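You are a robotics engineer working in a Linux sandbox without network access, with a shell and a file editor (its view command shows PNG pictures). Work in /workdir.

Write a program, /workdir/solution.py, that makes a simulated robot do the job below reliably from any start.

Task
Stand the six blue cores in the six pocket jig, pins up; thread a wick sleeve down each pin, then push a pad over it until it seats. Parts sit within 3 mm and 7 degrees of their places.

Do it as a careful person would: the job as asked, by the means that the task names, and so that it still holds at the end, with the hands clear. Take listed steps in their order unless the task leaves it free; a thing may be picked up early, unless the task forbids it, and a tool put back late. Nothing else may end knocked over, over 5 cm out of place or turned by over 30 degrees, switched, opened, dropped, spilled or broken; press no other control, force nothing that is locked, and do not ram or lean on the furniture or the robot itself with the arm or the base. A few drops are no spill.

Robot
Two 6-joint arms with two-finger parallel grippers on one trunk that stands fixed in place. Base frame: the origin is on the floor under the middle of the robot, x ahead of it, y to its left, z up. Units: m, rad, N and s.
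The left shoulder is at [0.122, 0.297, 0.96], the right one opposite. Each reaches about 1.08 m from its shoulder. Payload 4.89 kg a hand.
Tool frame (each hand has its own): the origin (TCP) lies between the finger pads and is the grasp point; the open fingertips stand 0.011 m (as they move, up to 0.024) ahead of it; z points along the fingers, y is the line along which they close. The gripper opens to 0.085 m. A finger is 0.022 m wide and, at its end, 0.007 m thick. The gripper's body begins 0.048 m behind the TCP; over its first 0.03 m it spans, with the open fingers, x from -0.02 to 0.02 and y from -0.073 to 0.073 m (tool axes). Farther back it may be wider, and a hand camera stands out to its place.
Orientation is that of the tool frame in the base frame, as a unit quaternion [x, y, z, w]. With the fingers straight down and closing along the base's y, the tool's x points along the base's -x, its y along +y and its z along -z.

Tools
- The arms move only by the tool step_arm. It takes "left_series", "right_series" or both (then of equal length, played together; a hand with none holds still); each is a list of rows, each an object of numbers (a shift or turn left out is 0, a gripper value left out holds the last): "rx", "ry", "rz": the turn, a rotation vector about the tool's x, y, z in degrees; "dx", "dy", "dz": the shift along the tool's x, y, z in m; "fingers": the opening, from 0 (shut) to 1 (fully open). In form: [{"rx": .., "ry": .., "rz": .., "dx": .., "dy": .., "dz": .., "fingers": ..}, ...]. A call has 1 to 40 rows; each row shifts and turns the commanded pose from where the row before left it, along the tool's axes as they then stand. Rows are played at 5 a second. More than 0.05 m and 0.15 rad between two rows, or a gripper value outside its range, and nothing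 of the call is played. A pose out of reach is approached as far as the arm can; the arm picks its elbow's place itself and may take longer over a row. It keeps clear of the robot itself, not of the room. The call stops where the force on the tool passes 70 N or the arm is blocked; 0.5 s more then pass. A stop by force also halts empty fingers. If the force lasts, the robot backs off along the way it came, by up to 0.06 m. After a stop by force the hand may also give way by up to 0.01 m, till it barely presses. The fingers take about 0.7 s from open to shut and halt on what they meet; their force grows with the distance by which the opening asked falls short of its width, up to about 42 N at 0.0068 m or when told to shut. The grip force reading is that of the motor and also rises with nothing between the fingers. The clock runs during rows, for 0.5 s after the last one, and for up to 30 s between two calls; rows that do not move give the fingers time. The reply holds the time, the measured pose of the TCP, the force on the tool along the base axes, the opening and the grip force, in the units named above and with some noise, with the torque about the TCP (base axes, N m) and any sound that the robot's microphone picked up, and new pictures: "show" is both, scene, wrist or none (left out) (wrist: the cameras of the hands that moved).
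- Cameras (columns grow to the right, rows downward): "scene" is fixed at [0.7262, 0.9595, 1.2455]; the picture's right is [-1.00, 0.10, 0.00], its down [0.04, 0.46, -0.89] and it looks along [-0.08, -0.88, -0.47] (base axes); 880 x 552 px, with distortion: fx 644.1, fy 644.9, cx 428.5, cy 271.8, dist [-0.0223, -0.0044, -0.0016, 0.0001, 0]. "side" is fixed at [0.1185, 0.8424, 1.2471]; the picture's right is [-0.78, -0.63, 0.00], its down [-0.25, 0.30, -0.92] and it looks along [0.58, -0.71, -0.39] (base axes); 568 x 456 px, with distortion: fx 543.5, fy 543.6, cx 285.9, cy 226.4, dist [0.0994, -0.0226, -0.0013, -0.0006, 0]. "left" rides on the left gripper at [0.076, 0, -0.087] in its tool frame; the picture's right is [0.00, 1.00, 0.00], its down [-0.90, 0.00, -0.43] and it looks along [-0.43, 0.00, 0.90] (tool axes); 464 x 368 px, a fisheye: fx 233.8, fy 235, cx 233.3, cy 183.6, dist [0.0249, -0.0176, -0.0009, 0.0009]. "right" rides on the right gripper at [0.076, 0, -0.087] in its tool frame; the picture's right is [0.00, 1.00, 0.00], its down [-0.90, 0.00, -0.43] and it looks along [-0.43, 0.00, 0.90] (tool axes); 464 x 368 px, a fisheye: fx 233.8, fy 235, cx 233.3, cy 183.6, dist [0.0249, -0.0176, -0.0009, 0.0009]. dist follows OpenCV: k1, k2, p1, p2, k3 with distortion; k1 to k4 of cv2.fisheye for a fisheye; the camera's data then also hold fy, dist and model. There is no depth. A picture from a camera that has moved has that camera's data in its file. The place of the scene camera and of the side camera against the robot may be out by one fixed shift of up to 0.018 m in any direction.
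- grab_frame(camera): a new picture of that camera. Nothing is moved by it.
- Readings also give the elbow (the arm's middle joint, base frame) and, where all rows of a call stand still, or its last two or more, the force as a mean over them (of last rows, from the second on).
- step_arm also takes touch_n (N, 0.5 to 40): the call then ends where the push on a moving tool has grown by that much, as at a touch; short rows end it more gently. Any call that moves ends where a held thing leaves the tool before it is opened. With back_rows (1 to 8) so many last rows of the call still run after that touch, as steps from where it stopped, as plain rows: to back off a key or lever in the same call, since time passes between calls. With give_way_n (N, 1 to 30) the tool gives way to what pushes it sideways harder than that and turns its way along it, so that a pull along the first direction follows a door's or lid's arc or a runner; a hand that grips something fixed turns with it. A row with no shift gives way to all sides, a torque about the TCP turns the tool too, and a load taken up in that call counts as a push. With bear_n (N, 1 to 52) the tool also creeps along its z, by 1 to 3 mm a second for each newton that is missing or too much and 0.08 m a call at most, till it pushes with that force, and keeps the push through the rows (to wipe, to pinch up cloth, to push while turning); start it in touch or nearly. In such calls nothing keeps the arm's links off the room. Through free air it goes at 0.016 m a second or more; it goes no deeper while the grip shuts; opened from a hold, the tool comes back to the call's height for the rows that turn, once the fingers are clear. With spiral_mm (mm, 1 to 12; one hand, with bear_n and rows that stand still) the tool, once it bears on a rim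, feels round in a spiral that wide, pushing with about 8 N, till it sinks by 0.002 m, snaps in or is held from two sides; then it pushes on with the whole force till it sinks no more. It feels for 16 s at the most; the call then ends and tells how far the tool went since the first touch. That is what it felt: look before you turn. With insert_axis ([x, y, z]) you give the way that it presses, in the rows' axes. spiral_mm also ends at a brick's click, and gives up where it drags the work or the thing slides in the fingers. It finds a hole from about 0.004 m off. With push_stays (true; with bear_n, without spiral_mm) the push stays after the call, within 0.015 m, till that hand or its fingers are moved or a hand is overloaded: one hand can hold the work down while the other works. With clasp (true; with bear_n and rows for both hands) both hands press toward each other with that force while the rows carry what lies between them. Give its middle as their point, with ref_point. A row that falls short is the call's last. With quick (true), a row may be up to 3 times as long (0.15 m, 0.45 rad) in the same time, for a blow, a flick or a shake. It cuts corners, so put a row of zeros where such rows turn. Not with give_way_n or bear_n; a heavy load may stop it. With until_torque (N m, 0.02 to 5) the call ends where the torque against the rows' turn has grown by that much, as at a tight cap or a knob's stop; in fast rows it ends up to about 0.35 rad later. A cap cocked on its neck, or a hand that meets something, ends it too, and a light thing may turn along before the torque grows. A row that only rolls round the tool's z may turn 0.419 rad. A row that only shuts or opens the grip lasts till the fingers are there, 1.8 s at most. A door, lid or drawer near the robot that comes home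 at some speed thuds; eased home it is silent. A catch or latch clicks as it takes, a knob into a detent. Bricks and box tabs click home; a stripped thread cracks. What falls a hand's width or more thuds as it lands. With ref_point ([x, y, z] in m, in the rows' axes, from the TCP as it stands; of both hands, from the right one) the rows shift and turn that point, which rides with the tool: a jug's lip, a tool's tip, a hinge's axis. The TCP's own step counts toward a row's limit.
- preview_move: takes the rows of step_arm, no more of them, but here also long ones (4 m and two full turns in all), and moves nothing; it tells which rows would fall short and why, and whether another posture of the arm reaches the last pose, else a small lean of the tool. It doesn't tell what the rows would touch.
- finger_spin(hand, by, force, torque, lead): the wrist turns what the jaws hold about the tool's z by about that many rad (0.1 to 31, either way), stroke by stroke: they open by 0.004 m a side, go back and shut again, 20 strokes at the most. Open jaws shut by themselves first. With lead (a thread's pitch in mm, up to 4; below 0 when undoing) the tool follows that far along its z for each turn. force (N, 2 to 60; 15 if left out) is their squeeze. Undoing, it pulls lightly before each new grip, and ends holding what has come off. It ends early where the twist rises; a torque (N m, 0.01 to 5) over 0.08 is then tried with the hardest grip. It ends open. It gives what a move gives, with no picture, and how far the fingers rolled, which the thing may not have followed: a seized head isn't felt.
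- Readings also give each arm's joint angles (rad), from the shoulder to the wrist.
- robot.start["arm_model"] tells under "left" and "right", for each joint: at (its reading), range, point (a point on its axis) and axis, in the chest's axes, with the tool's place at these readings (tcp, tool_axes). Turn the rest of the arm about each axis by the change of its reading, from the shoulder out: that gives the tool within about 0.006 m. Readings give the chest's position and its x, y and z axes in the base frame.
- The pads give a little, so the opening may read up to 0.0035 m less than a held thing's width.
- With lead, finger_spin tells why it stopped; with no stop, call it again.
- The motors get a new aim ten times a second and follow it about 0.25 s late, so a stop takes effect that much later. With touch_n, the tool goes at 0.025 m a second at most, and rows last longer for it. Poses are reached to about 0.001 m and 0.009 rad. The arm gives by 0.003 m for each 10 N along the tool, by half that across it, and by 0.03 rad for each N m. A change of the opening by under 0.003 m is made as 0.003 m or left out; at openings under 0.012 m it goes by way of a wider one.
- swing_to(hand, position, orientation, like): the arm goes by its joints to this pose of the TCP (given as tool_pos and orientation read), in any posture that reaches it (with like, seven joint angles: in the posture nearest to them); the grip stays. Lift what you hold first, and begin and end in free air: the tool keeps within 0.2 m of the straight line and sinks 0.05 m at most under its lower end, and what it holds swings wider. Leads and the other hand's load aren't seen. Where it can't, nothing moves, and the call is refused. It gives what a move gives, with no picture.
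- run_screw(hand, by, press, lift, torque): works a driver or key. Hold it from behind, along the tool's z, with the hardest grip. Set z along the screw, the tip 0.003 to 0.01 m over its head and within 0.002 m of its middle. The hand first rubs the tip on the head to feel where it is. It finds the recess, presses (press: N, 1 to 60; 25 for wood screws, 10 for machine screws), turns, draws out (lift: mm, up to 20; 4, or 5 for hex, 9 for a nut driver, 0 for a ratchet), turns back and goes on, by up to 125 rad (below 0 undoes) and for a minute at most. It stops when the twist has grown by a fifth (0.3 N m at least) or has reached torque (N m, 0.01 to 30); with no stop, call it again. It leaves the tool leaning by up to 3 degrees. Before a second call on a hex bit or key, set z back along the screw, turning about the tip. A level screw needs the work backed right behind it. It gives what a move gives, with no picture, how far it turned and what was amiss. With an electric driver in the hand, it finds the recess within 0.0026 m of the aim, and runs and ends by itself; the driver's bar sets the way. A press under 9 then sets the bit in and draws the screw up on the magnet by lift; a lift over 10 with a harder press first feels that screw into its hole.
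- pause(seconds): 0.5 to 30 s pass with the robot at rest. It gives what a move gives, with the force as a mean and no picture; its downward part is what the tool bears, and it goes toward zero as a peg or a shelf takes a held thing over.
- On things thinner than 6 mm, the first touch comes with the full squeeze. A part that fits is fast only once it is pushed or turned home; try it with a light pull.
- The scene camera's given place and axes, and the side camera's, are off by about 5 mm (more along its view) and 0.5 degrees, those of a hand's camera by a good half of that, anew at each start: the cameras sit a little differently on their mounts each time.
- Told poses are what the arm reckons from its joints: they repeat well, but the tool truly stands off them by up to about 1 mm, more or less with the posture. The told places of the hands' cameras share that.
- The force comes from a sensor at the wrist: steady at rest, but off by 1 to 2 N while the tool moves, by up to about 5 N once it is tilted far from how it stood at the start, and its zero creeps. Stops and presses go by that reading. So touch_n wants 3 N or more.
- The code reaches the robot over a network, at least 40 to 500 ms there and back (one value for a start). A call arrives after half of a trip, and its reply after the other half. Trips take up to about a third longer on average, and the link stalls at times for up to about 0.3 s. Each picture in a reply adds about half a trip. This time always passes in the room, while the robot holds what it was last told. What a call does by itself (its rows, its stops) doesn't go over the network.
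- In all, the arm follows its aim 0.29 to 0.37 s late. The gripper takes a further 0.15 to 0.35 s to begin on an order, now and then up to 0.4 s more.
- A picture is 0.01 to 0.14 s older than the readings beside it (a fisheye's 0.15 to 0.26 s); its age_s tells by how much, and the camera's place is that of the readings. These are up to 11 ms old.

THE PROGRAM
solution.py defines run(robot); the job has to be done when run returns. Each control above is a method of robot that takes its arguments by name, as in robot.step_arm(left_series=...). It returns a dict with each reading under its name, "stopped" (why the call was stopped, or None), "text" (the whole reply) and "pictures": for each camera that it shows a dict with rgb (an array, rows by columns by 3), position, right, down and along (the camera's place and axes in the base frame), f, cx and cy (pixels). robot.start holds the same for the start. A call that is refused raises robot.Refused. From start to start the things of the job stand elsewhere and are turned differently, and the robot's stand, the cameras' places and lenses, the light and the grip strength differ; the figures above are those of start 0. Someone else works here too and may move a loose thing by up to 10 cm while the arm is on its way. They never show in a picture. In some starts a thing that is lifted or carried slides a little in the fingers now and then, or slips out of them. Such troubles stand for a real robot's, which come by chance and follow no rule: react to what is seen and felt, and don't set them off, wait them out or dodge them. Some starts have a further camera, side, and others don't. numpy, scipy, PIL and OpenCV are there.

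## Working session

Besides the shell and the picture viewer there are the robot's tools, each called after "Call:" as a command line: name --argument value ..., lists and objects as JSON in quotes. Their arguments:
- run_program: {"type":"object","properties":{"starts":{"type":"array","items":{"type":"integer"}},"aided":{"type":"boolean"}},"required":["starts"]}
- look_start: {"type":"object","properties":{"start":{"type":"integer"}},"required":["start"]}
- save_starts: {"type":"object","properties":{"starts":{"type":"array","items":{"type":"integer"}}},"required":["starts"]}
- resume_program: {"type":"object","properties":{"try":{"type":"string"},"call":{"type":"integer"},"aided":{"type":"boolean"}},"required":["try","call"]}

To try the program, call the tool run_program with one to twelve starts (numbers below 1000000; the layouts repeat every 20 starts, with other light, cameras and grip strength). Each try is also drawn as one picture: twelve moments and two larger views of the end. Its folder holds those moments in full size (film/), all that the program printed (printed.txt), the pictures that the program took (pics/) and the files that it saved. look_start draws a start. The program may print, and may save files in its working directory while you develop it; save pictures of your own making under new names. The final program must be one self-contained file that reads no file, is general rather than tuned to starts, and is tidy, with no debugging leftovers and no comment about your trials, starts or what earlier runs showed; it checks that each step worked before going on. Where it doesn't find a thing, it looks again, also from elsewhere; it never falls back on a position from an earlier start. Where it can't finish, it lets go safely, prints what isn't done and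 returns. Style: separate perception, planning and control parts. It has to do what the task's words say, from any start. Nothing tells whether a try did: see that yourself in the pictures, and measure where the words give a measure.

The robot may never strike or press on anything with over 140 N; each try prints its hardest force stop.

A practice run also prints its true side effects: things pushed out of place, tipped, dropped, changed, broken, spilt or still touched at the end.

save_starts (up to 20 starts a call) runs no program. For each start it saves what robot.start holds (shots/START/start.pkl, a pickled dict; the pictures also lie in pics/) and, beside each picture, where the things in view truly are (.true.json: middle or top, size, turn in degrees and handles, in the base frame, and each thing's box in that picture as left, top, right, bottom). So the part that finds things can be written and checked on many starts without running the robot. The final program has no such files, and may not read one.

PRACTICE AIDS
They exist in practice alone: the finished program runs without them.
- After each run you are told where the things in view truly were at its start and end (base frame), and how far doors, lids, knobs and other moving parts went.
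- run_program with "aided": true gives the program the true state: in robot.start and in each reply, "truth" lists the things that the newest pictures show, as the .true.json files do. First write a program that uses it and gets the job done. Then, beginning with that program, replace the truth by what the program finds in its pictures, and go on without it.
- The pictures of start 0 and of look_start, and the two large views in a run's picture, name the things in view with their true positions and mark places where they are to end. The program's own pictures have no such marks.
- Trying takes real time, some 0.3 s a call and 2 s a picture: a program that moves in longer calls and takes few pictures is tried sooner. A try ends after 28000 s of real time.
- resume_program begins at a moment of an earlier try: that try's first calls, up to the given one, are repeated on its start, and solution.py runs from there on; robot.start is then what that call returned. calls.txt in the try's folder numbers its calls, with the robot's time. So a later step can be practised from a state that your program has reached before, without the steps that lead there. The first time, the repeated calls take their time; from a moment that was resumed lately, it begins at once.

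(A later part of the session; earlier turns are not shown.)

```bash
cd /workdir; cat src/00_head.py src/05_parts.py src/32_world.py src/34_plan.py
```

```text
"""Stand six cores in the pocket jig, thread a sleeve on each pin, seat a pad over it.

The file has four parts: perception (cameras and what is measured with them), planning
(kinematics, clearances, grasps and paths), control (guarded motion) and the job itself.
Lengths are in metres, poses are 4 x 4 matrices in the robot's base frame.
"""
import copy
import itertools
from contextlib import suppress
from dataclasses import dataclass, field, replace

import cv2
import numpy as np
from scipy.optimize import least_squares
from scipy.spatial import cKDTree
from scipy.spatial.transform import Rotation

MM = 0.001
X, Y, Z = np.eye(3)
HANDS = ("left", "right")


def unit(v):
    return v / np.linalg.norm(v, axis=-1, keepdims=True)


def turn(vector):
    """Rotation matrix of a rotation vector."""
    return cv2.Rodrigues(np.asarray(vector, float))[0]


def turn_vector(rotation):
    return Rotation.from_matrix(rotation).as_rotvec()


def make_pose(position, rotation=np.eye(3)):
    pose = np.eye(4)
    pose[:3, :3], pose[:3, 3] = rotation, position
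    return pose


def inverse(pose):
    return make_pose(-pose[:3, :3].T @ pose[:3, 3], pose[:3, :3].T)


def apply(pose, points):
    return np.asarray(points, float) @ pose[:3, :3].T + pose[:3, 3]


def shifted(pose, shift):
    return make_pose(pose[:3, 3] + shift, pose[:3, :3])


def signed_angle(a, b, axis):
    """Angle about the axis that takes direction a to direction b."""
    cross = (a[1] * b[2] - a[2] * b[1], a[2] * b[0] - a[0] * b[2], a[0] * b[1] - a[1] * b[0])
    return np.arctan2(axis @ cross, a @ b - (a @ axis) * (b @ axis))


def tool_pose(position, yaw=0.0, tilt=0.0):
    """Fingers down and the camera towards the robot, then tilted and yawed (degrees)."""
    down = np.diag([-1.0, 1.0, -1.0])
    return make_pose(position, turn(Z * np.radians(yaw)) @ down @ turn(Y * np.radians(tilt)))


HALF_TURN = make_pose(0, turn(Z * np.pi))


# --------------------------------------------------------------------------------------
# Parts and fixtures. A part's frame has its origin at the foot, x along its width and
# z along its pin or bore. The jig's frame lies amid the pockets' rims, with x along the
# row and y towards the robot. The sample's core has the same axes as the jig.
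# --------------------------------------------------------------------------------------

class Prism:
    """A convex solid along z, given in mm: a rectangle with corners rounded to this radius."""

    def __init__(self, width, thickness, low, high, radius=0.0, x=0.0, y=0.0):
        self.rounded = radius > 0
        self.low = np.array([x - width / 2, y - thickness / 2, low]) * MM
        self.high = np.array([x + width / 2, y + thickness / 2, high]) * MM
        count = 24 if self.rounded else 4
        angles = (np.arange(count) + 0.5) * 2 * np.pi / count
        circle = np.column_stack([np.cos(angles), np.sin(angles), np.zeros(count)])
        inner = np.sign(circle) * [width / 2 - radius, thickness / 2 - radius, 0]
        self.corners = (inner + radius * circle + [x, y, 0]) * MM
        self.sides = np.roll(self.corners, -1, axis=0) - self.corners
        self.normals = np.vstack([unit(np.cross(self.sides, Z)), -Z, Z])
        self.levels = np.append((self.normals[:-2] * self.corners).sum(axis=1), [-low * MM, high * MM])

    def edges(self, eye):
        """Start and run of each edge that shows from the eye, the silhouette included."""
        facing = self.normals @ eye > self.levels
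        front, starts, runs = facing[:-2], [], []
        for cap, level in zip(facing[-2:], (self.low[2], self.high[2])):
            if cap or self.high[2] > self.low[2]:
                starts.append(self.corners[front | cap] + level * Z)
                runs.append(self.sides[front | cap])
        upright = (front != np.roll(front, 1)) | (front & (not self.rounded))
        starts.append(self.corners[upright] + self.low[2] * Z)
        runs.append(np.tile((self.high - self.low) * Z, (upright.sum(), 1)))
        return np.vstack(starts), np.vstack(runs)

    def shifted(self, shift):
        other = copy.copy(self)
        other.low, other.high = self.low + shift, self.high + shift
        other.corners, other.levels = self.corners + shift * (X + Y), self.levels + self.normals @ shift
        return other

    @property
    def vertices(self):
        return np.vstack([self.corners + level * Z for level in (self.low[2], self.high[2])])

    def hides(self, points, eye):
        rates = (eye - points) @ self.normals.T + 1e-12
        crossings = (self.levels - 0.2 * MM - points @ self.normals.T) / rates
        enter = np.where(rates < 0, crossings, 0).max(axis=1)
        return enter < np.where(rates > 0, crossings, 1).min(axis=1)


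@dataclass(frozen=True, eq=False)
class Kind:
    """A kind of thing: the solids that a camera sees, and the boxes that the hand keeps off."""
    name: str
    looks: tuple
    bulk: tuple
    width: float = 0.0     # between the jaws
    seat: float = 0.0      # height of its foot over the pocket's rim when it is in place

    @property
    def length(self):
        return self.bulk[-1].high[2]


CELL, FLANGE = Prism(21.6, 12.2, 2.4, 21.4, x=1.9), Prism(31.6, 18, 37.6, 40, 8)
PIN, PIN_WIDTH = Prism(2.4, 2.4, 46, 80.2, 1.2), 2.4 * MM
CORE = Kind("core", (CELL, Prism(24.2, 13.4, 21.4, 37.6, 3.4, x=0.8), FLANGE, Prism(3.8, 3.8, 40, 46, 1.9), PIN),
            (Prism(28, 13, 0, 37), Prism(32, 18, 37, 40), Prism(2.4, 2.4, 40, 80)), 28 * MM, -20 * MM)
SLEEVE = Kind("sleeve", (Prism(5.8, 5.8, 0, 22, 2.9), Prism(3.4, 3.4, 22, 22, 1.7)),
              (Prism(6, 6, 0, 22),), 6 * MM, 26 * MM)
PAD = Kind("pad", (Prism(31.5, 17.6, 0, 30, 7.9), Prism(6.4, 6.4, 0, 0, 3.2), Prism(6.4, 6.4, 30, 30, 3.2)),
           (Prism(32, 18, 0, 30),), 32 * MM, 20 * MM)
LAYERS = (CORE, SLEEVE, PAD)
SQUEEZED_PAD = (Prism(30, 17.6, 0, 30, 7.7), *PAD.looks[1:])
LIT_PAD_TOP = (Prism(32.7, 18.8, 30, 30, 8.5),)       # a bright face shows a little larger than it is
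RACKED_SLEEVE = (Prism(5.8, 5.8, 7, 22, 2.9), SLEEVE.looks[1])
RACK_HOLES = [np.array([(index - 2.5) * 34, 0, 5]) * MM for index in range(6)]
RACK = Kind("rack", (Prism(204, 40, 12, 12),), (Prism(204, 40, 0, 12),))
TRAY = Kind("tray", (Prism(202.5, 182, 12, 12, 10),),
            (Prism(205, 185, 0, 4), *(Prism(205, 4, 0, 14, y=y) for y in (-90.5, 90.5)),
             *(Prism(4, 185, 0, 14, x=x) for x in (-100.5, 100.5))))
POCKET = Kind("pocket", (Prism(41.5, 28, 0, 0), Prism(32, 18, 0, 0)), (Prism(41.5, 28, -26, 0),))

# The grey strip on the camera's side of an open finger, and its middle in the tool frame, less half the opening.
FINGER_STRIP, FINGER_STRIP_AT = Prism(5.2, 34.3, 0, 0), np.array([10.96, 4.25, -9.37]) * MM

# In the base frame: the robot's trunk, and what is assumed of the bench until the jig is found.
TRUNK = ((-0.15, -0.40, 0.0), (0.13, 0.40, 1.05))
UNSEEN_BENCH = ((0.40, -1.0, 0.0), (1.5, 1.0, 0.86))
BENCH_GUESS = 0.76
WORKSPACE = ((0.40, -0.55), (1.15, 0.68))

POCKETS, POCKET_PITCH, POCKET_HEIGHT = 6, 48 * MM, 26 * MM
POCKET_BLOCK = np.array([41.5, 28.0]) * MM
POCKET_HOLE = np.array([28.0, 14.0]) * MM

# What stands on the bench, as ranges along the jig's x and y, and the height over the bench.
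BENCH_TOP = ((-1.5, 0.44), (-1.0, 0.21))
SURVEYED = ((-0.66, 0.46), (-0.24, 0.235))
LOOSE_LAYER = 0.024
FURNITURE = {
    "jig plate": ((-0.163, 0.163), (-0.03, 0.03), 0.006),
    "drawer cabinet": ((-0.05, 0.37), (-0.50, -0.20), 0.22),
    "reject bin": ((-0.24, -0.08), (-0.28, -0.064), 0.09),
    "control box": ((-0.63, -0.268), (-0.30, -0.048), 0.078),
    "emergency stop": ((-0.57, -0.50), (-0.13, -0.06), 0.105),
    "knobs and display": ((-0.63, -0.268), (-0.30, -0.15), 0.17),
    "sample stand": ((-0.297, -0.231), (-0.026, 0.016), 0.028),
    "sample": ((-0.281, -0.247), (-0.015, 0.005), 0.083),
    "sample's pin": ((-0.267, -0.261), (-0.008, -0.002), 0.093),
    "next station": ((-1.5, -0.65), (-0.30, -0.04), 0.13),
}


@dataclass(eq=False)
class Part:
    kind: Kind
    pose: np.ndarray
    inspected: bool = False

    @property
    def middle(self):
        return apply(self.pose, Z * self.kind.length / 2)

    @property
    def upright(self):
        return abs(self.pose[2, 2]) > 0.7

    @property
    def boxes(self):
        return [(self.pose, box.low, box.high) for box in self.kind.bulk]

    def distance(self, point):
        local = apply(inverse(self.pose), point)
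        return min(np.linalg.norm(local - np.clip(local, box.low, box.high)) for box in self.kind.bulk)

class Obstacles:
    """A set of boxes, each given as a frame with its low and high corner in that frame."""

    def __init__(self, boxes):
        self.axes = np.array([frame[:3, :3] for frame, _, _ in boxes])
        self.middles = np.array([apply(frame, np.add(low, high) / 2) for frame, low, high in boxes])
        self.halves = np.array([np.subtract(high, low) / 2 for _, low, high in boxes])

    def distances(self, points, which=slice(None)):
        """Signed distances, one row a box and one column a point."""
        beyond = np.abs((points - self.middles[which, None]) @ self.axes[which]) - self.halves[which, None]
        return np.linalg.norm(np.maximum(beyond, 0), axis=-1) + np.minimum(beyond.max(axis=-1), 0)


class Body:
    """One arm with its gripper at an opening, and the part that it carries."""

    STEPS = [0.003, 0.004, 0.007, 0.009, 0.012] * 2 + [0.012, 0.016, 0.008, 0.008]
    MARGINS = [0.0, 0.0, 0.002, 0.003, 0.004] * 2 + [0.002, 0.007, 0.005, 0.005]
    LINK_RADII = np.array([0.06] * 6 + [0.066] * 3 + [0.055] * 2)

    def __init__(self, kinematics, opening, load=None, reserve=1.0):
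        self.kinematics, self.reserve = kinematics, reserve
        self.clouds = [box_points(*box, step) for box, step in zip(hand_boxes(opening), self.STEPS)]
        if load is not None:
            self.clouds += [apply(load.pose, box_points(box.low, box.high, 0.005)) for box in load.kind.bulk]
        self.margins = np.pad(self.MARGINS, (0, len(self.clouds) - len(self.MARGINS)))
        self.middles = np.array([cloud.mean(axis=0) for cloud in self.clouds])
        self.radii = np.array([np.linalg.norm(cloud - cloud.mean(axis=0), axis=1).max() for cloud in self.clouds])

    def clearance(self, pose, obstacles, enough=0.03):
        """The least room left at this pose, up to 'enough'; -1 where the pose is out of reach."""
        joints = self.kinematics.reach(pose, self.reserve)
        if joints is None:
            return -1.0
        _, elbow, *wrist = self.kinematics.skeleton(joints)
        links = np.vstack([np.linspace(elbow, wrist[0], 7)[:-1], wrist, np.add(wrist[:-1], wrist[1:]) / 2])
        room = min(enough, (obstacles.distances(links) - self.LINK_RADII).min())
        bounds = obstacles.distances(apply(pose, self.middles)) - self.radii - self.margins
        for index in np.argsort(bounds.min(axis=0)):
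            near = np.flatnonzero(bounds[:, index] < room)
            if len(near) == 0:
                break
            room = min(room, obstacles.distances(apply(pose, self.clouds[index]), near).min() - self.margins[index])
        return room

    def passes(self, poses, obstacles, room):
        return all(self.clearance(pose, obstacles, room) >= room for pose in poses)


def pose_gap(first, last):
    """Distance and angle between two poses."""
    angle = np.linalg.norm(turn_vector(first[:3, :3].T @ last[:3, :3]))
    return np.linalg.norm(last[:3, 3] - first[:3, 3]), angle


def straight(first, last, step, turn_step=0.14):
    """Poses from the first (left out) to the last by the shortest shift and turn."""
    distance, angle = pose_gap(first, last)
    count = max(1, int(np.ceil(max(distance / step, angle / turn_step))))
    swing = turn_vector(first[:3, :3].T @ last[:3, :3])
    return [make_pose(first[:3, 3] + share * (last - first)[:3, 3], first[:3, :3] @ turn(share * swing))
            for share in np.arange(1, count + 1) / count]


def sweep(kinematics, first, last):
    """Poses, one a row, that take the tool across free air with all joints turning evenly."""
    ends, count = [kinematics.solve(pose) for pose in (first, last)], 2
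    while True:
        poses = [kinematics.forward(joints) for joints in np.linspace(*ends, count + 1)]
        excess = (np.array([pose_gap(a, b) for a, b in zip(poses, poses[1:])]) / [0.042, 0.135]).max()
        if excess <= 1:
            return poses[1:-1] + [last]
        count = max(count + 1, int(np.ceil(count * excess)))


def exits(body, pose, obstacles):
    """Poses that a straight move up, and perhaps towards the shoulder, reaches without less room; with their cost."""
    room = np.clip(body.clearance(pose, obstacles) - MM, -0.02, 0.01)
    inward = unit((body.kinematics.points[0] - pose[:3, 3]) * [1, 1, 0])
    found = []
    for rise, pull in itertools.product((0.0, 0.02, 0.045, 0.075, 0.11, 0.15, 0.2), (0.0, 0.05, 0.12)):
        end = shifted(pose, rise * Z + pull * inward)
        if body.passes(straight(pose, end, 0.012)[::-1], obstacles, room):
            found.append((rise + 1.5 * pull, end, body.clearance(end, obstacles)))
    return found


def plan_path(body, start, goal, obstacles):
    """A low and clear way from start to goal, one pose a row: up, across and down. None if there is none."""
    pairs = sorted(itertools.product(exits(body, start, obstacles), exits(body, goal, obstacles)),
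                   key=lambda pair: pair[0][0] + pair[1][0])
    for room, ((up, first, first_room), (down, last, last_room)) in itertools.product((0.011, 0.005), pairs):
        if min(first_room, last_room) < room:
            continue
        across = sweep(body.kinematics, first, last)
        halves = [make_pose((a + b)[:3, 3] / 2, a[:3, :3]) for a, b in zip([first] + across, across)]
        if body.passes(across, obstacles, room) and body.passes(halves, obstacles, room / 2):
            before = straight(start, first, 0.025) + [first] * 2 if up else []
            after = [last] * 2 + straight(last, goal, 0.025) if down else []
            return before + across + after
    return None


def look_poses(mount, target, distances, angles, lead):
    """Tool poses (yaw and tilt in degrees) that show the target by the slope 'lead' over the picture's middle."""
    line = unit(mount.nominal[:3, 2] - lead * mount.nominal[:3, 1])
    for distance, (yaw, tilt) in itertools.product(distances, angles):
        pose = tool_pose(0, yaw, tilt)
        yield shifted(pose, target - apply(pose, mount.nominal[:3, 3] + distance * line))


class World:
    """What is known of the bench: the jig, the holders, the loose parts and what stands in the pockets."""

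    def __init__(self):
        self.jig = None
        self.loose, self.holders = [], {}
        self.stacks = [[] for _ in range(POCKETS)]

    @property
    def bench(self):
        """The jig's frame, down on the bench."""
        return shifted(self.jig, -POCKET_HEIGHT * Z)

    def pocket(self, index):
        return self.jig @ make_pose(pocket_offsets()[index] * X)
< truncated lines 334-409 >
...   pivot = apply(inverse(self.tool), self.part.kind.length / 2 * Z)
        return self.part.pose @ self.tool @ make_pose(pivot, turn(self.skew)) @ make_pose(-pivot)


@dataclass
class Transfer:
    """A grasp, the part's pose in the hand, and where it is let go: in a pocket, or on the bench if that is None."""
    grasp: Grasp
    held: np.ndarray
    goal: np.ndarray
    pocket: int = None


def slanted_tool(degrees, camera_high, width, height, depth=None):
    """The tool in a part's frame: it comes from the +y side, at that angle to the part's axis.

    The fingertips stand at that height (mm) on the axis, or with their corners that deep beyond it.
    Once the part stands, the camera is over the tool's axis or under it.
    """
    sine, cosine = np.sin(np.radians(degrees)), np.cos(np.radians(degrees))
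    tips = np.array([0, 0 if depth is None else 11 * abs(cosine) - depth, height]) * MM
    along = -cosine * Z - sine * Y
    across = (sine * Z - cosine * Y) * (1 if camera_high else -1)
    return make_pose(tips - fingertip(width) * along, np.column_stack([across, np.cross(along, across), along]))


def body_grip(part, degrees, camera_high):
    """A slanted tool that holds the part low, yet clear of what it lies on and of a core's flange."""
    sine, cosine = np.sin(np.radians(degrees)), np.cos(np.radians(degrees))
    if part.kind is CORE:
        height, depth = min(20, 36 - 11.55 * cosine / sine - 11 * sine), 5.5
    elif part.kind is PAD:
        height, depth = 15 - 9 * cosine, None if part.upright else 7.0
    else:
        height, depth = (11 + 8 * sine, None) if part.upright else (11 - 5 * cosine, 2.0)
    return slanted_tool(degrees, camera_high, part.kind.width, height, depth)


def upward_roll(pose):
    """The turn about a lying part's axis that would point its +y up."""
    return signed_angle(pose[:3, 1], Z, pose[:3, 2])


def grip_frames(part):
    """Frames, in the part's own, that serve as well: +y up if it lies, +z up if it stands."""
    ends = [np.eye(4)]
    if part.kind is not CORE:
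        ends.append(make_pose(part.kind.length * Z, turn(Y * np.pi)))
    if part.kind is SLEEVE:
        first = signed_angle(part.pose[:3, 1], -X if part.upright else Z, part.pose[:3, 2])
        rolls = np.radians((0, 20, -20, 45, -45, 90, -90) if part.upright else [0])
        frames = [make_pose(0, turn(Z * (first + roll))) @ end for roll in rolls for end in ends]
    else:
        frames = [side @ end for side in (np.eye(4), HALF_TURN) for end in ends]
    return [frame for frame in frames if (part.pose @ frame)[2, 2 if part.upright else 1] > 0]


def seating_grips(part, like_sample=False):
    """Grips from which a part can be put in its place, the best first: the frame gripped, and the tool in it.

    A pocket takes a core either way round; 'like_sample' asks for the way in which the sample stands.
    """
    leans = (45, 50, 40, 55, 35)
    if part.upright and part.kind is not CORE:
        leans = (0, 10, 20) if part.kind is SLEEVE else (30, 40, 20, 10)
    cameras = (False,) if part.upright and part.kind is SLEEVE else (False, True)
    frames = [frame for frame in grip_frames(part) if frame[0, 0] > 0 or not like_sample]
    for lean, camera_high, frame in itertools.product(leans, cameras, frames):
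        yield frame, body_grip(part, lean, camera_high)


def pin_grips(core):
    """Grips on a lying core's pin, which gives a hold however the core is rolled or hemmed in."""
    swings, heights, leans = (0, 20, -20), (59, 70), (90, 75, 105, 60, 120)
    for swing, height, lean, camera_high in itertools.product(swings, heights, leans, (False, True)):
        roll = make_pose(0, turn(Z * (upward_roll(core.pose) + np.radians(swing))))
        yield roll @ slanted_tool(lean, camera_high, PIN_WIDTH, height, 5), PIN_WIDTH


def end_grips(sleeve):
    """Grips on a lying sleeve's two ends, for where no finger fits beside it; the fingers' corners will do."""
    middle = grip_frames(sleeve)[0] @ make_pose(SLEEVE.length / 2 * Z)
    for aside, lean, side in itertools.product((0, 5, -5, 8, -8, 9.3, -9.3), (0, 10, -10, 20, -20), (1, -1)):
        axes = turn(Z * np.radians(lean)) @ np.column_stack([side * X, side * Z, -Y])
        yield middle @ make_pose(axes @ [aside * MM, 0, 2 * MM - fingertip(SLEEVE.length)], axes), SLEEVE.length


def shifting_grips(part):
    """Grips that only serve to lay a part elsewhere, the steepest first: the tool in its frame, and the width."""
    crosswise = make_pose(PAD.length / 2 * Z, turn(Y * np.pi / 2)) @ make_pose(-PAD.length / 2 * Z)
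    ways = [(np.eye(4), part.kind.width)]
    if part.kind is PAD and not part.upright:
        ways.append((crosswise, PAD.length))
    leans = (90, 80, 100, 70, 110, 60, 120, 50, 130, 42, 138)
    if part.upright:
        leans = (35, 45) if part.kind is CORE else (0, 15, 30)
    rises = {CORE: (0, 2), SLEEVE: [0], PAD: (0, 2.5, 5)}[part.kind]
    asides = {CORE: [0], SLEEVE: (0, 6, -6, 12, -12, 17, -17), PAD: (0, 5, -5)}[part.kind]
    frame, (up, along) = grip_frames(part)[0], (Z, 0 * Y) if part.upright else (Y, Z)
    for rise, aside, lean, (way, width), camera_high in itertools.product(rises, asides, leans, ways, (False, True)):
        yield frame @ way @ shifted(body_grip(part, lean, camera_high), (rise * up + aside * along) * MM), width
    if part.kind is not PAD and not part.upright:
        yield from pin_grips(part) if part.kind is CORE else end_grips(part)


def layings(part, spot, upright):
    """Ways to set a part down on a spot, each as it is let go and as it then settles.

    One that lies rolled over need only be turned back half way: it then falls flat by itself.
    """
    kind, frame = part.kind, grip_frames(part)[0]
    pitch, roll = (0, 0) if upright else (FLAT_ATTITUDES[kind][0][0], -upward_roll(part.pose @ frame))
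    for yaw, left in itertools.product((-90, -60, -120, -30, -150, 90, 60, 120, 30, 150, 0, 180),
                                       (0, 0.55 * roll) if abs(roll) > 0.3 else [0]):
        flat = turn(Z * np.radians(yaw)) @ turn(X * np.radians(pitch))
        yield [Part(kind, resting_pose(kind, rotation, kind.length / 2 * Z, spot, spot[2]) @ inverse(frame))
               for rotation in (flat @ turn(Z * left), flat)]


def release_height(kind, tool):
    """Height of a part's foot over the pocket's rim at which a tool, standing so in its frame, lets go."""
    if kind is not CORE:
        return kind.seat + 3.2 * MM
    lowest_corner = apply(tool, fingertip(kind.width) * Z)[2] - FINGER_WIDTH / 2 * abs(tool[2, 0])
    return -min(7 * MM, lowest_corner - 2.5 * MM)


class Planner:
    """Chooses hands, grips and poses that the arms can reach without touching anything."""

    # The gap at each open finger and the least room round the hand, from ample to tight.
    MARGINS = np.array([(5, 1.8), (3.5, 1.2), (2.5, 0.4)]) * MM

    def __init__(self, world, kinematics):
        self.world, self.kinematics = world, kinematics
        self.failed, self.blocked, self.bodies = [], [], {}

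    def body(self, hand, opening):
        key = hand, round(opening / MM)
        if key not in self.bodies:
            self.bodies[key] = Body(self.kinematics[hand], opening)
        return self.bodies[key]

    def hands_for(self, point):
        """The hands, that on the point's side first."""
        return HANDS if point[1] > 0.02 else HANDS[::-1]

    def has_failed(self, pose):
        gaps = (pose_gap(pose, other) for other in self.failed)
        return any(distance < 8 * MM and angle < 0.06 for distance, angle in gaps)

    def can_grasp(self, grasp, obstacles, room):
        poses = [shifted(grasp.pose, height * Z) for height in (0, HOVER, 0.3 * HOVER)]
        return self.body(grasp.hand, grasp.opening).passes(poses, obstacles, room) and not self.has_failed(grasp.pose)

    def seat_for(self, hand, kind, tool, pockets, obstacles):
        """A pocket and the pose in it for a frame held with the tool standing so in it; None if there is none."""
        body, height = self.body(hand, RELEASE_OPENING[kind]), release_height(kind, tool)
        yaws = (0, 20, -20, 45, -45) if kind is SLEEVE else (0,)
        for yaw, index in itertools.product(yaws, pockets):
            goal = self.world.pocket(index) @ make_pose(height * Z, turn(Z * np.radians(yaw)))
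            pose = goal @ tool
            poses = [pose, shifted(pose, (ENTRY_HEIGHT[kind] - height) * Z), shifted(pose, -RETREAT * pose[:3, 2])]
            if body.passes(poses, obstacles, 0.5 * MM) and not self.has_failed(pose):
                return index, goal
        return None

    def seating(self, part, pockets, obstacles, like_sample=False):
        """A transfer that puts the part in its place, in the farthest of the pockets that will do; or None."""
        pockets = sorted(pockets, key=lambda index: -np.linalg.norm(self.world.pocket(index)[:3, 3] - part.middle))
        grips, seats = seating_grips(part, like_sample), {}
        options = list(itertools.product(self.MARGINS, self.hands_for(part.middle), grips))
        # A pad creeps in its light hold, which only a camera over it sees; the others show best from under the tool.
        options.sort(key=lambda option: (option[-1][1][2, 0] > 0) != (part.kind is PAD))
        for (gap, room), hand, (frame, tool) in options:
            grasp = Grasp(hand, part, frame @ tool, part.kind.width, part.kind.width + 2 * gap)
            key = hand, tool.tobytes()
            if seats.get(key, True) and self.can_grasp(grasp, obstacles, room):
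                seats[key] = self.seat_for(hand, part.kind, tool, pockets, obstacles)
                if seats[key]:
                    index, goal = seats[key]
                    side = inverse(frame) if part.kind is CORE else np.eye(4)
                    return Transfer(grasp, inverse(tool) @ side, goal @ side, index)
        return None

    def room_on_bench(self, points, obstacles):
        """How far each point is from the nearest thing that stands on the bench."""
        standing = obstacles.middles[:, 2] + obstacles.halves[:, 2] > self.world.bench[2, 3] + MM
        return obstacles.distances(points, standing).min(axis=0)

    def lies_free(self, part, obstacles):
        outline = np.vstack([box_points(box.low, box.high, 0.008) for box in part.kind.bulk])
        return self.room_on_bench(apply(part.pose, outline), obstacles).min() > 8 * MM

    def free_spots(self, near, obstacles):
        """Places on the bench before the jig with room all round; first those near by and far from the edge."""
        spots = grid(np.array([-0.05, 0.11, 0]), X, Y, 0.4, 0.06, 0.02).reshape(-1, 3)
        to_edge, spots = BENCH_TOP[1][1] - spots[:, 1], apply(self.world.bench, spots)
        room, chosen = self.room_on_bench(spots + 5 * MM * Z, obstacles), []
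        merit = 4 * np.minimum(room, 0.07) + 4 * np.minimum(to_edge, 0.08) - np.linalg.norm(spots - near, axis=1)
        for index in np.argsort(-merit):
            apart = all(np.linalg.norm(spots[index] - spot) > 0.05 for spot in chosen + self.blocked)
            if apart and room[index] > 0.035:
                chosen.append(spots[index])
        return chosen

    def shifting(self, part, pockets, like_sample=False):
        """A transfer that lays the part where, and turned so that, it can be seated in one of the pockets; or None.

        A core that is to face like the sample is stood up, so that a hand can take it from its other side.
        """
        kind, obstacles, others = part.kind, self.world.obstacles(), self.world.obstacles([part])
        later = self.world.obstacles([part], filled=kind is PAD)
        if like_sample:
            grips = [(frame @ tool, kind.width) for frame, tool in seating_grips(part)]
        else:
            grips = list(shifting_grips(part))
        for skew, (gap, room) in itertools.product(SKEWS if kind is PAD else SKEWS[:1], self.MARGINS):
            spread = 2 * gap + np.tan(np.abs(skew)) @ [FINGER_WIDTH / 2, 0, FINGER_WIDTH]
            grasps = [Grasp(hand, part, tool, width, width + spread, skew)
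                      for hand in self.hands_for(part.middle) for tool, width in grips]
            grasps = [grasp for grasp in grasps if self.can_grasp(grasp, obstacles, room)]
            for spot in self.free_spots(part.middle, others) if grasps else ():
                for laid, settled in layings(part, spot, part.upright or like_sample):
                    if not self.lies_free(settled, others):
                        continue
                    grasp = next((grasp for grasp in grasps
                                  if self.can_grasp(replace(grasp, part=laid, skew=SKEWS[0]), others, room)), None)
                    if grasp and self.seating(settled, pockets, later, like_sample):
                        return Transfer(grasp, inverse(grasp.tool), laid.pose)
        return None

    def next_transfer(self, kind):
        """The next move for parts of this kind: one into its place if any allows it, else one to a better spot."""
        parts, pockets, obstacles = self.world.parts(kind), self.world.waiting(kind), self.world.obstacles()
        for like_sample in (True, False) if kind is CORE else (False,):
            transfers = itertools.chain((self.seating(part, pockets, obstacles, like_sample) for part in parts),
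                                        (self.shifting(part, pockets, like_sample) for part in parts))
            transfer = next(filter(None, transfers), None)
            if transfer:
                return transfer
        return None

    def hemmed_in(self, pad):
        """Whether a pad lies so that no hand could take it to its place once the jig is filled."""
        return self.seating(pad, range(POCKETS), self.world.obstacles(self.world.parts(PAD), filled=True)) is None

    def over_pocket(self, index, height, opening, yaw_sets, hands):
        """A hand and its poses for one of the sets of yaws, with the fingertips round a pin at that height."""
        pocket, obstacles = self.world.pocket(index), self.world.obstacles(sum(self.world.stacks, []))
        facing = pocket[:3, :3] @ turn(-Z * np.pi / 2)
        for tilt, hand, yaws in itertools.product((0, -8, -16), hands, yaw_sets):
            turns = [facing @ turn(Y * np.radians(tilt)) @ tool_pose(0, yaw)[:3, :3] for yaw in yaws]
            poses = [make_pose(apply(pocket, height * Z) - fingertip(opening) * axes[:, 2], axes) for axes in turns]
            ends = [shifted(pose, rise * Z) for pose in poses for rise in (-10 * MM, HOVER)]
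            if self.body(hand, opening).passes(ends, obstacles, MM):
                return hand, poses
        return None

    def viewpoints(self, hand, opening, poses):
        """Those of the poses that the hand can take with room to spare."""
        body, obstacles = self.body(hand, opening), self.world.transit_obstacles()
        return (pose for pose in poses if body.clearance(pose, obstacles, 0.012) >= 0.012)
```

```bash
cd /workdir; cat src/50_arm.py src/60_scout.py
```

```text
# ======================================================================================
# Control
# ======================================================================================

class Trouble(Exception):
    """A step did not go as planned."""


class Surprise(Trouble):
    """The bench is not as it was thought to be, at least about this spot."""

    def __init__(self, message, spot=None):
        super().__init__(message)
        self.spot = spot


class NoWay(Trouble):
    """No clear path leads to a pose."""


class Slip(Trouble):
    """The robot stopped because what it held seemed to leave the fingers."""


class Link:
    """The robot and its latest readings."""

    def __init__(self, robot):
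        self.robot, self.readings = robot, dict(robot.start)

    def step(self, **arguments):
        try:
            reply = self.robot.step_arm(**arguments)
        except self.robot.Refused as refusal:
            raise Trouble(f"the robot refused a move: {refusal}") from refusal
        self.readings.update(reply)
        trace_call(arguments, reply)
        return reply


def row_between(before, after):
    step = inverse(before) @ after
    values = np.round([*step[:3, 3], *np.degrees(turn_vector(step[:3, :3]))], 6)
    return dict(zip(("dx", "dy", "dz", "rx", "ry", "rz"), map(float, values)))


class Arm:
    """One arm: its readings, its camera, its motions and the part that it holds."""

    FULL_OPENING = 0.085
    ROWS_A_CALL = 40

    def __init__(self, link, name):
        self.link, self.name, self.load = link, name, None
        self.kinematics = Kinematics(link.readings, name)
        told = View(link.readings["pictures"][name], Mount(np.eye(4)), self.opening).told
        self.mount = Mount(inverse(self.pose) @ told)

    def reading(self, key):
        return self.link.readings[f"{self.name}_{key}"]

    @property
    def pose(self):
        return make_pose(self.reading("tool_pos"), Rotation.from_quat(self.reading("orientation")).as_matrix())

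    @property
    def opening(self):
        return max(0.0, self.reading("width"))

    def play(self, poses, opening=None, still=0, look=False, **options):
        """Run through the poses, one a row, and return why the robot stopped early, if it did.

        The fingers close on the way, but open only on arrival.
        """
        opens_at = None if opening is None else 0 if opening < self.opening else len(poses)
        poses = poses + [poses[-1] if poses else self.pose] * still
        for end in reversed(range(len(poses), 0, -self.ROWS_A_CALL)):
            first = max(0, end - self.ROWS_A_CALL)
            rows = list(map(row_between, [self.pose] + poses[first:end], poses[first:end]))
            if opens_at in range(first, end):
                rows[opens_at - first]["fingers"] = float(np.clip(opening / self.FULL_OPENING, 0, 1))
            if look and end == len(poses):
                options["show"] = "wrist"
            reply = self.link.step(**{f"{self.name}_series": rows}, **options)
            if reply["stopped"] or "out of reach" in reply["text"]:
                return reply["stopped"] or "out of reach"
        return None

    def follow(self, poses, **options):
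        """Run through the poses and make sure that the last one is reached."""
        goal = poses[-1] if poses else self.pose
        for _ in range(2):
            stopped = self.play(poses, **options)
            if stopped and "left the tool" in stopped:
                raise Slip(f"the {self.name} hand lost its hold")
            if stopped:
                raise Surprise(f"the {self.name} arm stopped: {stopped}")
            distance, angle = pose_gap(self.pose, goal)
            if distance < 6 * MM and angle < 0.04:
                return
            trace("  short", distance * 1000, angle)
            poses = straight(self.pose, goal, 0.01)
        raise Trouble(f"the {self.name} arm fell short by {distance / MM:.0f} mm")

    def shift(self, shift, **options):
        self.follow(straight(self.pose, shifted(self.pose, shift), 0.015), **options)

    def lower(self, goal, force, step=4 * MM):
        """Line up over the goal and come down on it until the tool meets that force; returns the height left."""
        over = shifted(goal, (self.pose - goal)[2, 3] * Z)
        self.play(straight(self.pose, over, step, 0.03) + [over] + straight(over, goal, step), touch_n=force)
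        return (self.pose - goal)[2, 3]

    def grip(self, opening):
        """Drive the fingers to an opening and return the one that they reach."""
        for _ in range(2):
            if not self.play([], opening=opening, still=1):
                break
        return self.opening

    def view(self):
        """The picture that came with the latest reply."""
        trace_view(self)
        return View(self.link.readings["pictures"][self.name], self.mount, self.opening)

    def look(self):
        self.play([], still=1, look=True)
        return self.view()


class Mover:
    """Takes either hand to a pose along a clear path, with the other hand out of the way."""

    PARKED = {"left": tool_pose([0.45, 0.62, 1.05]), "right": tool_pose([0.45, -0.62, 1.05])}

    def __init__(self, robot, world):
        link = Link(robot)
        self.arms = {hand: Arm(link, hand) for hand in HANDS}
        self.world, self.active = world, HANDS[0]

    @property
    def hands(self):
        """Both hands, the one at work first."""
        return sorted(HANDS, key=lambda hand: hand != self.active)

    def path(self, hand, goal, opening=None):
        arm = self.arms[hand]
        opening = arm.opening if opening is None else min(arm.opening, opening)
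        body = Body(arm.kinematics, opening, arm.load, reserve=0.3)
        path = plan_path(body, arm.pose, goal, self.world.transit_obstacles())
        if path is None:
            raise NoWay(f"the {hand} arm has no clear way")
        return path

    def park(self, hand):
        if pose_gap(self.arms[hand].pose, self.PARKED[hand])[0] > 0.02:
            self.arms[hand].follow(self.path(hand, self.PARKED[hand]))

    def go(self, hand, goal, opening=None, look=False):
        """Take a hand to a pose; with 'look', return the picture from there."""
        path, arm = self.path(hand, goal, opening), self.arms[hand]
        self.park(next(other for other in HANDS if other != hand))
        self.active = hand
        arm.follow(path, opening=opening, still=2 if look else 1, look=look)
        return arm.view() if look else None


class Scout:
    """Takes the hand cameras to where they see well, and keeps the world up to date from their pictures."""

    # Ways to look, each a list of alternatives: the tool's yaw and tilt in degrees.
    ABOVE, SLANTED = [(0, 10), (0, 0), (0, -10), (0, -20)], [(0, -32)]
    FROM_RIGHT, FROM_LEFT = ([(70 * side, 0), (70 * side, -10), (55 * side, -10), (40 * side, -15)] for side in (1, -1))
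    ROUNDS = [[[(yaw, -15), (yaw, 0), (0.7 * yaw, -15), (0.7 * yaw, -30), (0.4 * yaw, -30)] for yaw in yaws]
              for yaws in ((70, 0, -70), (95, 25, -45), (45, -25, -95))]
    # The spots of the bench that each hand looks over, in the jig's frame.
    STATIONS = {"left": ((-0.03, 0.04), (0.15, 0.04), (0.33, 0.04), (0.29, -0.07)),
                "right": ((-0.2, 0.04), (-0.38, 0.04), (-0.54, 0.04))}

    def __init__(self, world, planner, mover):
        self.world, self.planner, self.mover = world, planner, mover
        self.surveys = self.misses = 0

    def look_at(self, point, distances, angles, lead, hands=None):
        """A picture of the point from the first of these viewpoints that a hand can get to, or None."""
        for hand in hands or self.mover.hands:
            arm = self.mover.arms[hand]
            poses = look_poses(arm.mount, point, distances, angles, lead)
            for pose in itertools.islice(self.planner.viewpoints(hand, arm.opening, poses), 3):
                with suppress(NoWay):
                    return self.mover.go(hand, pose, look=True)
        return None

    def look_round(self, point, distances, hands=None):
        """Pictures of a point from three sides, and from others after a miss."""
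        views = (self.look_at(point, distances, angles, 0.2, hands) for angles in self.ROUNDS[self.misses % 3])
        return [view for view in views if view]

    def scan(self, hand, angles):
        """Pictures of one hand's side of the bench."""
        spots = (apply(self.world.bench, [*station, 0]) for station in self.STATIONS[hand])
        views = (self.look_at(spot, (0.27, 0.3, 0.33, 0.36), angles, 0.08, [hand]) for spot in spots)
        return [view for view in views if view]

    def orient(self):
        """Find the jig, calibrate both cameras on it and take stock of the bench."""
        trace_tag("first")
        self.world.jig = None
        places = ((0.66, 0.22), (0.66, 0.0), (0.66, 0.4), (0.54, 0.1), (0.78, 0.1))
        sightings = (find_jig(self.mover.go("left", tool_pose([x, y, 1.02], 0, -20), look=True)) for x, y in places)
        self.world.jig = next((jig for jig in sightings if jig is not None), None)
        if self.world.jig is None:
            raise Trouble("the jig is nowhere to be seen")
        views, jigs = [], []
        for hand, along in (("left", 0.0), ("right", -0.06)):
            trace_tag("cal")
            middle = apply(self.world.jig, along * X)
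            seen = [self.look_at(middle, (0.18, 0.2, 0.23, 0.26, 0.3), angles, 0.08, [hand])
                    for angles in (self.FROM_RIGHT, self.ABOVE, self.SLANTED, self.FROM_LEFT)]
            seen = [view for view in seen if view]
            jigs.append(calibrate(seen, self.world.jig) if len(seen) > 1 else None)
            if jigs[-1] is None:
                raise Trouble(f"the {hand} camera could not make out the jig")
            self.world.jig = jigs[-1]
            trace_tag("scan")
            views += seen + self.scan(hand, self.ABOVE)
        mean = np.mean(jigs, axis=0)
        self.world.jig = jig_pose(mean[:3, 3], np.arctan2(mean[1, 0], mean[0, 0]))
        self.take_stock(views)

    def survey(self, spot=None):
        """Look over the whole bench again, each time from elsewhere, and closely about a spot."""
        views, angles = [], (self.ABOVE, self.FROM_RIGHT, self.FROM_LEFT)[self.surveys % 3]
        self.surveys += 1
        trace_tag("search")
        if spot is not None:
            views += self.look_round(np.array([*spot[:2], self.world.bench[2, 3]]), (0.2, 0.23, 0.27))
        for hand in self.mover.hands:
            views += self.scan(hand, angles + self.ABOVE)
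        self.take_stock(views)

    def take_stock(self, views):
        """Find the holders and the loose parts in these pictures; where too many seem to show, look closer."""
        world, screens = self.world, self.world.furniture() + self.world.seated()
        high, low = (Overhead(views, world.jig, screens, height) for height in (14 * MM, 4 * MM))
        for kind, sign in ((RACK, 1), (TRAY, -1)):
            holder = high.find_holder(views, kind, sign)
            if holder:
                world.holders[kind] = holder
        former, world.loose = world.loose, find_racked(views, world.holders[RACK]) if RACK in world.holders else []
        for kind, overheads in ((CORE, [high]), (PAD, [high]), (SLEEVE, [high, low])):
            lacking = max(0, world.wanted(kind) - len(world.parts(kind)))
            sources = [overhead.spots(*SIGNATURES[kind]) for overhead in overheads]
            sources.append(former_spots(kind, former, views))
            found = find_loose(kind, sources, views, world.floor_under, world.loose) if lacking else []
            if len(found) > lacking:
                found = list(itertools.islice(filter(self.inspect, found[:lacking + 6]), lacking))
            world.loose += found
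        trace_stock(world)

    def inspect(self, part, hands=None):
        """Measure a loose part and its neighbours from close by; returns whether it is there."""
        trace_tag("inspect", part.kind.name)
        views = self.look_round(part.middle, (0.15, 0.17, 0.2, 0.24), hands or self.planner.hands_for(part.middle))
        neighbours = [other for other in self.world.loose if 0 < np.linalg.norm(other.middle - part.middle) < 0.065]
        for other in [part, *neighbours]:
            near = best_views(views, other.middle)
            if other is part or (len(near) == 3 and not other.inspected):
                pose, support = fit_closely(other, near, self.world.floor_under(other.middle)) if near else (None, 0)
                trace("  inspect", other.kind.name, other is part, len(near), support, pose is not None and truth_off(other.kind, pose), TRACE.get("fit"))
                if support > (CLEAR_FIT if other.kind is PAD else FAINT_FIT):
                    other.pose, other.inspected = pose, True
        self.misses = 0 if part.inspected else self.misses + 1
        return part.inspected

    def confirm(self, part, view):
        """Whether a picture from over a part shows it where it was; if so, its place is refined."""
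        pose, support = recheck(part, view)
        trace("  confirm", support, (pose - part.pose)[:3, 3] * 1000, truth_off(part.kind, pose))
        part.inspected = support > FAINT_FIT and np.linalg.norm(Part(part.kind, pose).middle - part.middle) < 3.3 * MM
        if part.inspected:
            part.pose = pose
        return part.inspected

    def pocket_shift(self, view, index):
        """By how much a pocket, or the pin in it, is off its believed place in this very picture."""
        layers, believed = [len(stack) for stack in self.world.stacks], self.world.pocket(index)
        jig, _ = locate_jig(view, self.world.jig, layers)
        pocket = jig @ inverse(self.world.jig) @ believed
        trace("  jig", _, (pocket - believed)[:3, 3] * 1000)
        if layers[index]:
            pocket, _ = locate_pin(view, pocket, layers[index])
            trace("  pin", _, (pocket - believed)[:3, 3] * 1000)
        return (pocket - believed)[:3, 3]

    def find_seated(self, kind, index):
        """The part of this kind that stands in a pocket, as seen from the front; None if there is none."""
        trace_tag("seated", kind.name, index)
        pocket, views, part = self.world.pocket(index), [], None
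        for yaw in (0, 35, -35):
            angles = [(yaw, -48), (yaw, -40), (yaw, -30)]
            view = self.look_at(apply(pocket, 30 * MM * Z), (0.12, 0.15, 0.18), angles, 0.3)
            if view is None:
                continue
            views.append(view)
            if kind is SLEEVE:
                evidence, even, sure = np.mean([sleeve_share(view, pocket) for view in views]), 0.5, 0.65
                pose = self.world.placed(kind, index).pose
            else:
                (pose, evidence), even, sure = fit_seated(kind, views, pocket), 0.36, 0.4
            trace("  seated", kind.name, index, evidence, (pose - self.world.placed(kind, index).pose)[:3, 3] * 1000, truth_off(kind, pose))
            part = Part(kind, pose) if evidence > even else None
            if evidence > sure:
                break
        if not views:
            raise Trouble(f"pocket {index + 1} cannot be seen")
        return part

    def pad_yaw(self, index, pad):
        """By how much the pad on a pin is turned against its pocket; None if that cannot be made out."""
        trace_tag("yaw", index)
        pocket = self.world.pocket(index)
        for yaw in (0, 40):
            angles = [(yaw, -20), (yaw, -10), (yaw, -30)]
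            view = self.look_at(apply(pad.pose, PAD.length * Z), (0.14, 0.16, 0.19), angles, 0.25)
            angle = pad_yaw(view, pocket, (pad.pose - pocket)[2, 3]) if view else None
            trace("  yaw", angle and np.degrees(angle), truth_off(PAD, pad.pose))
            if angle is not None:
                return angle
        return None
```

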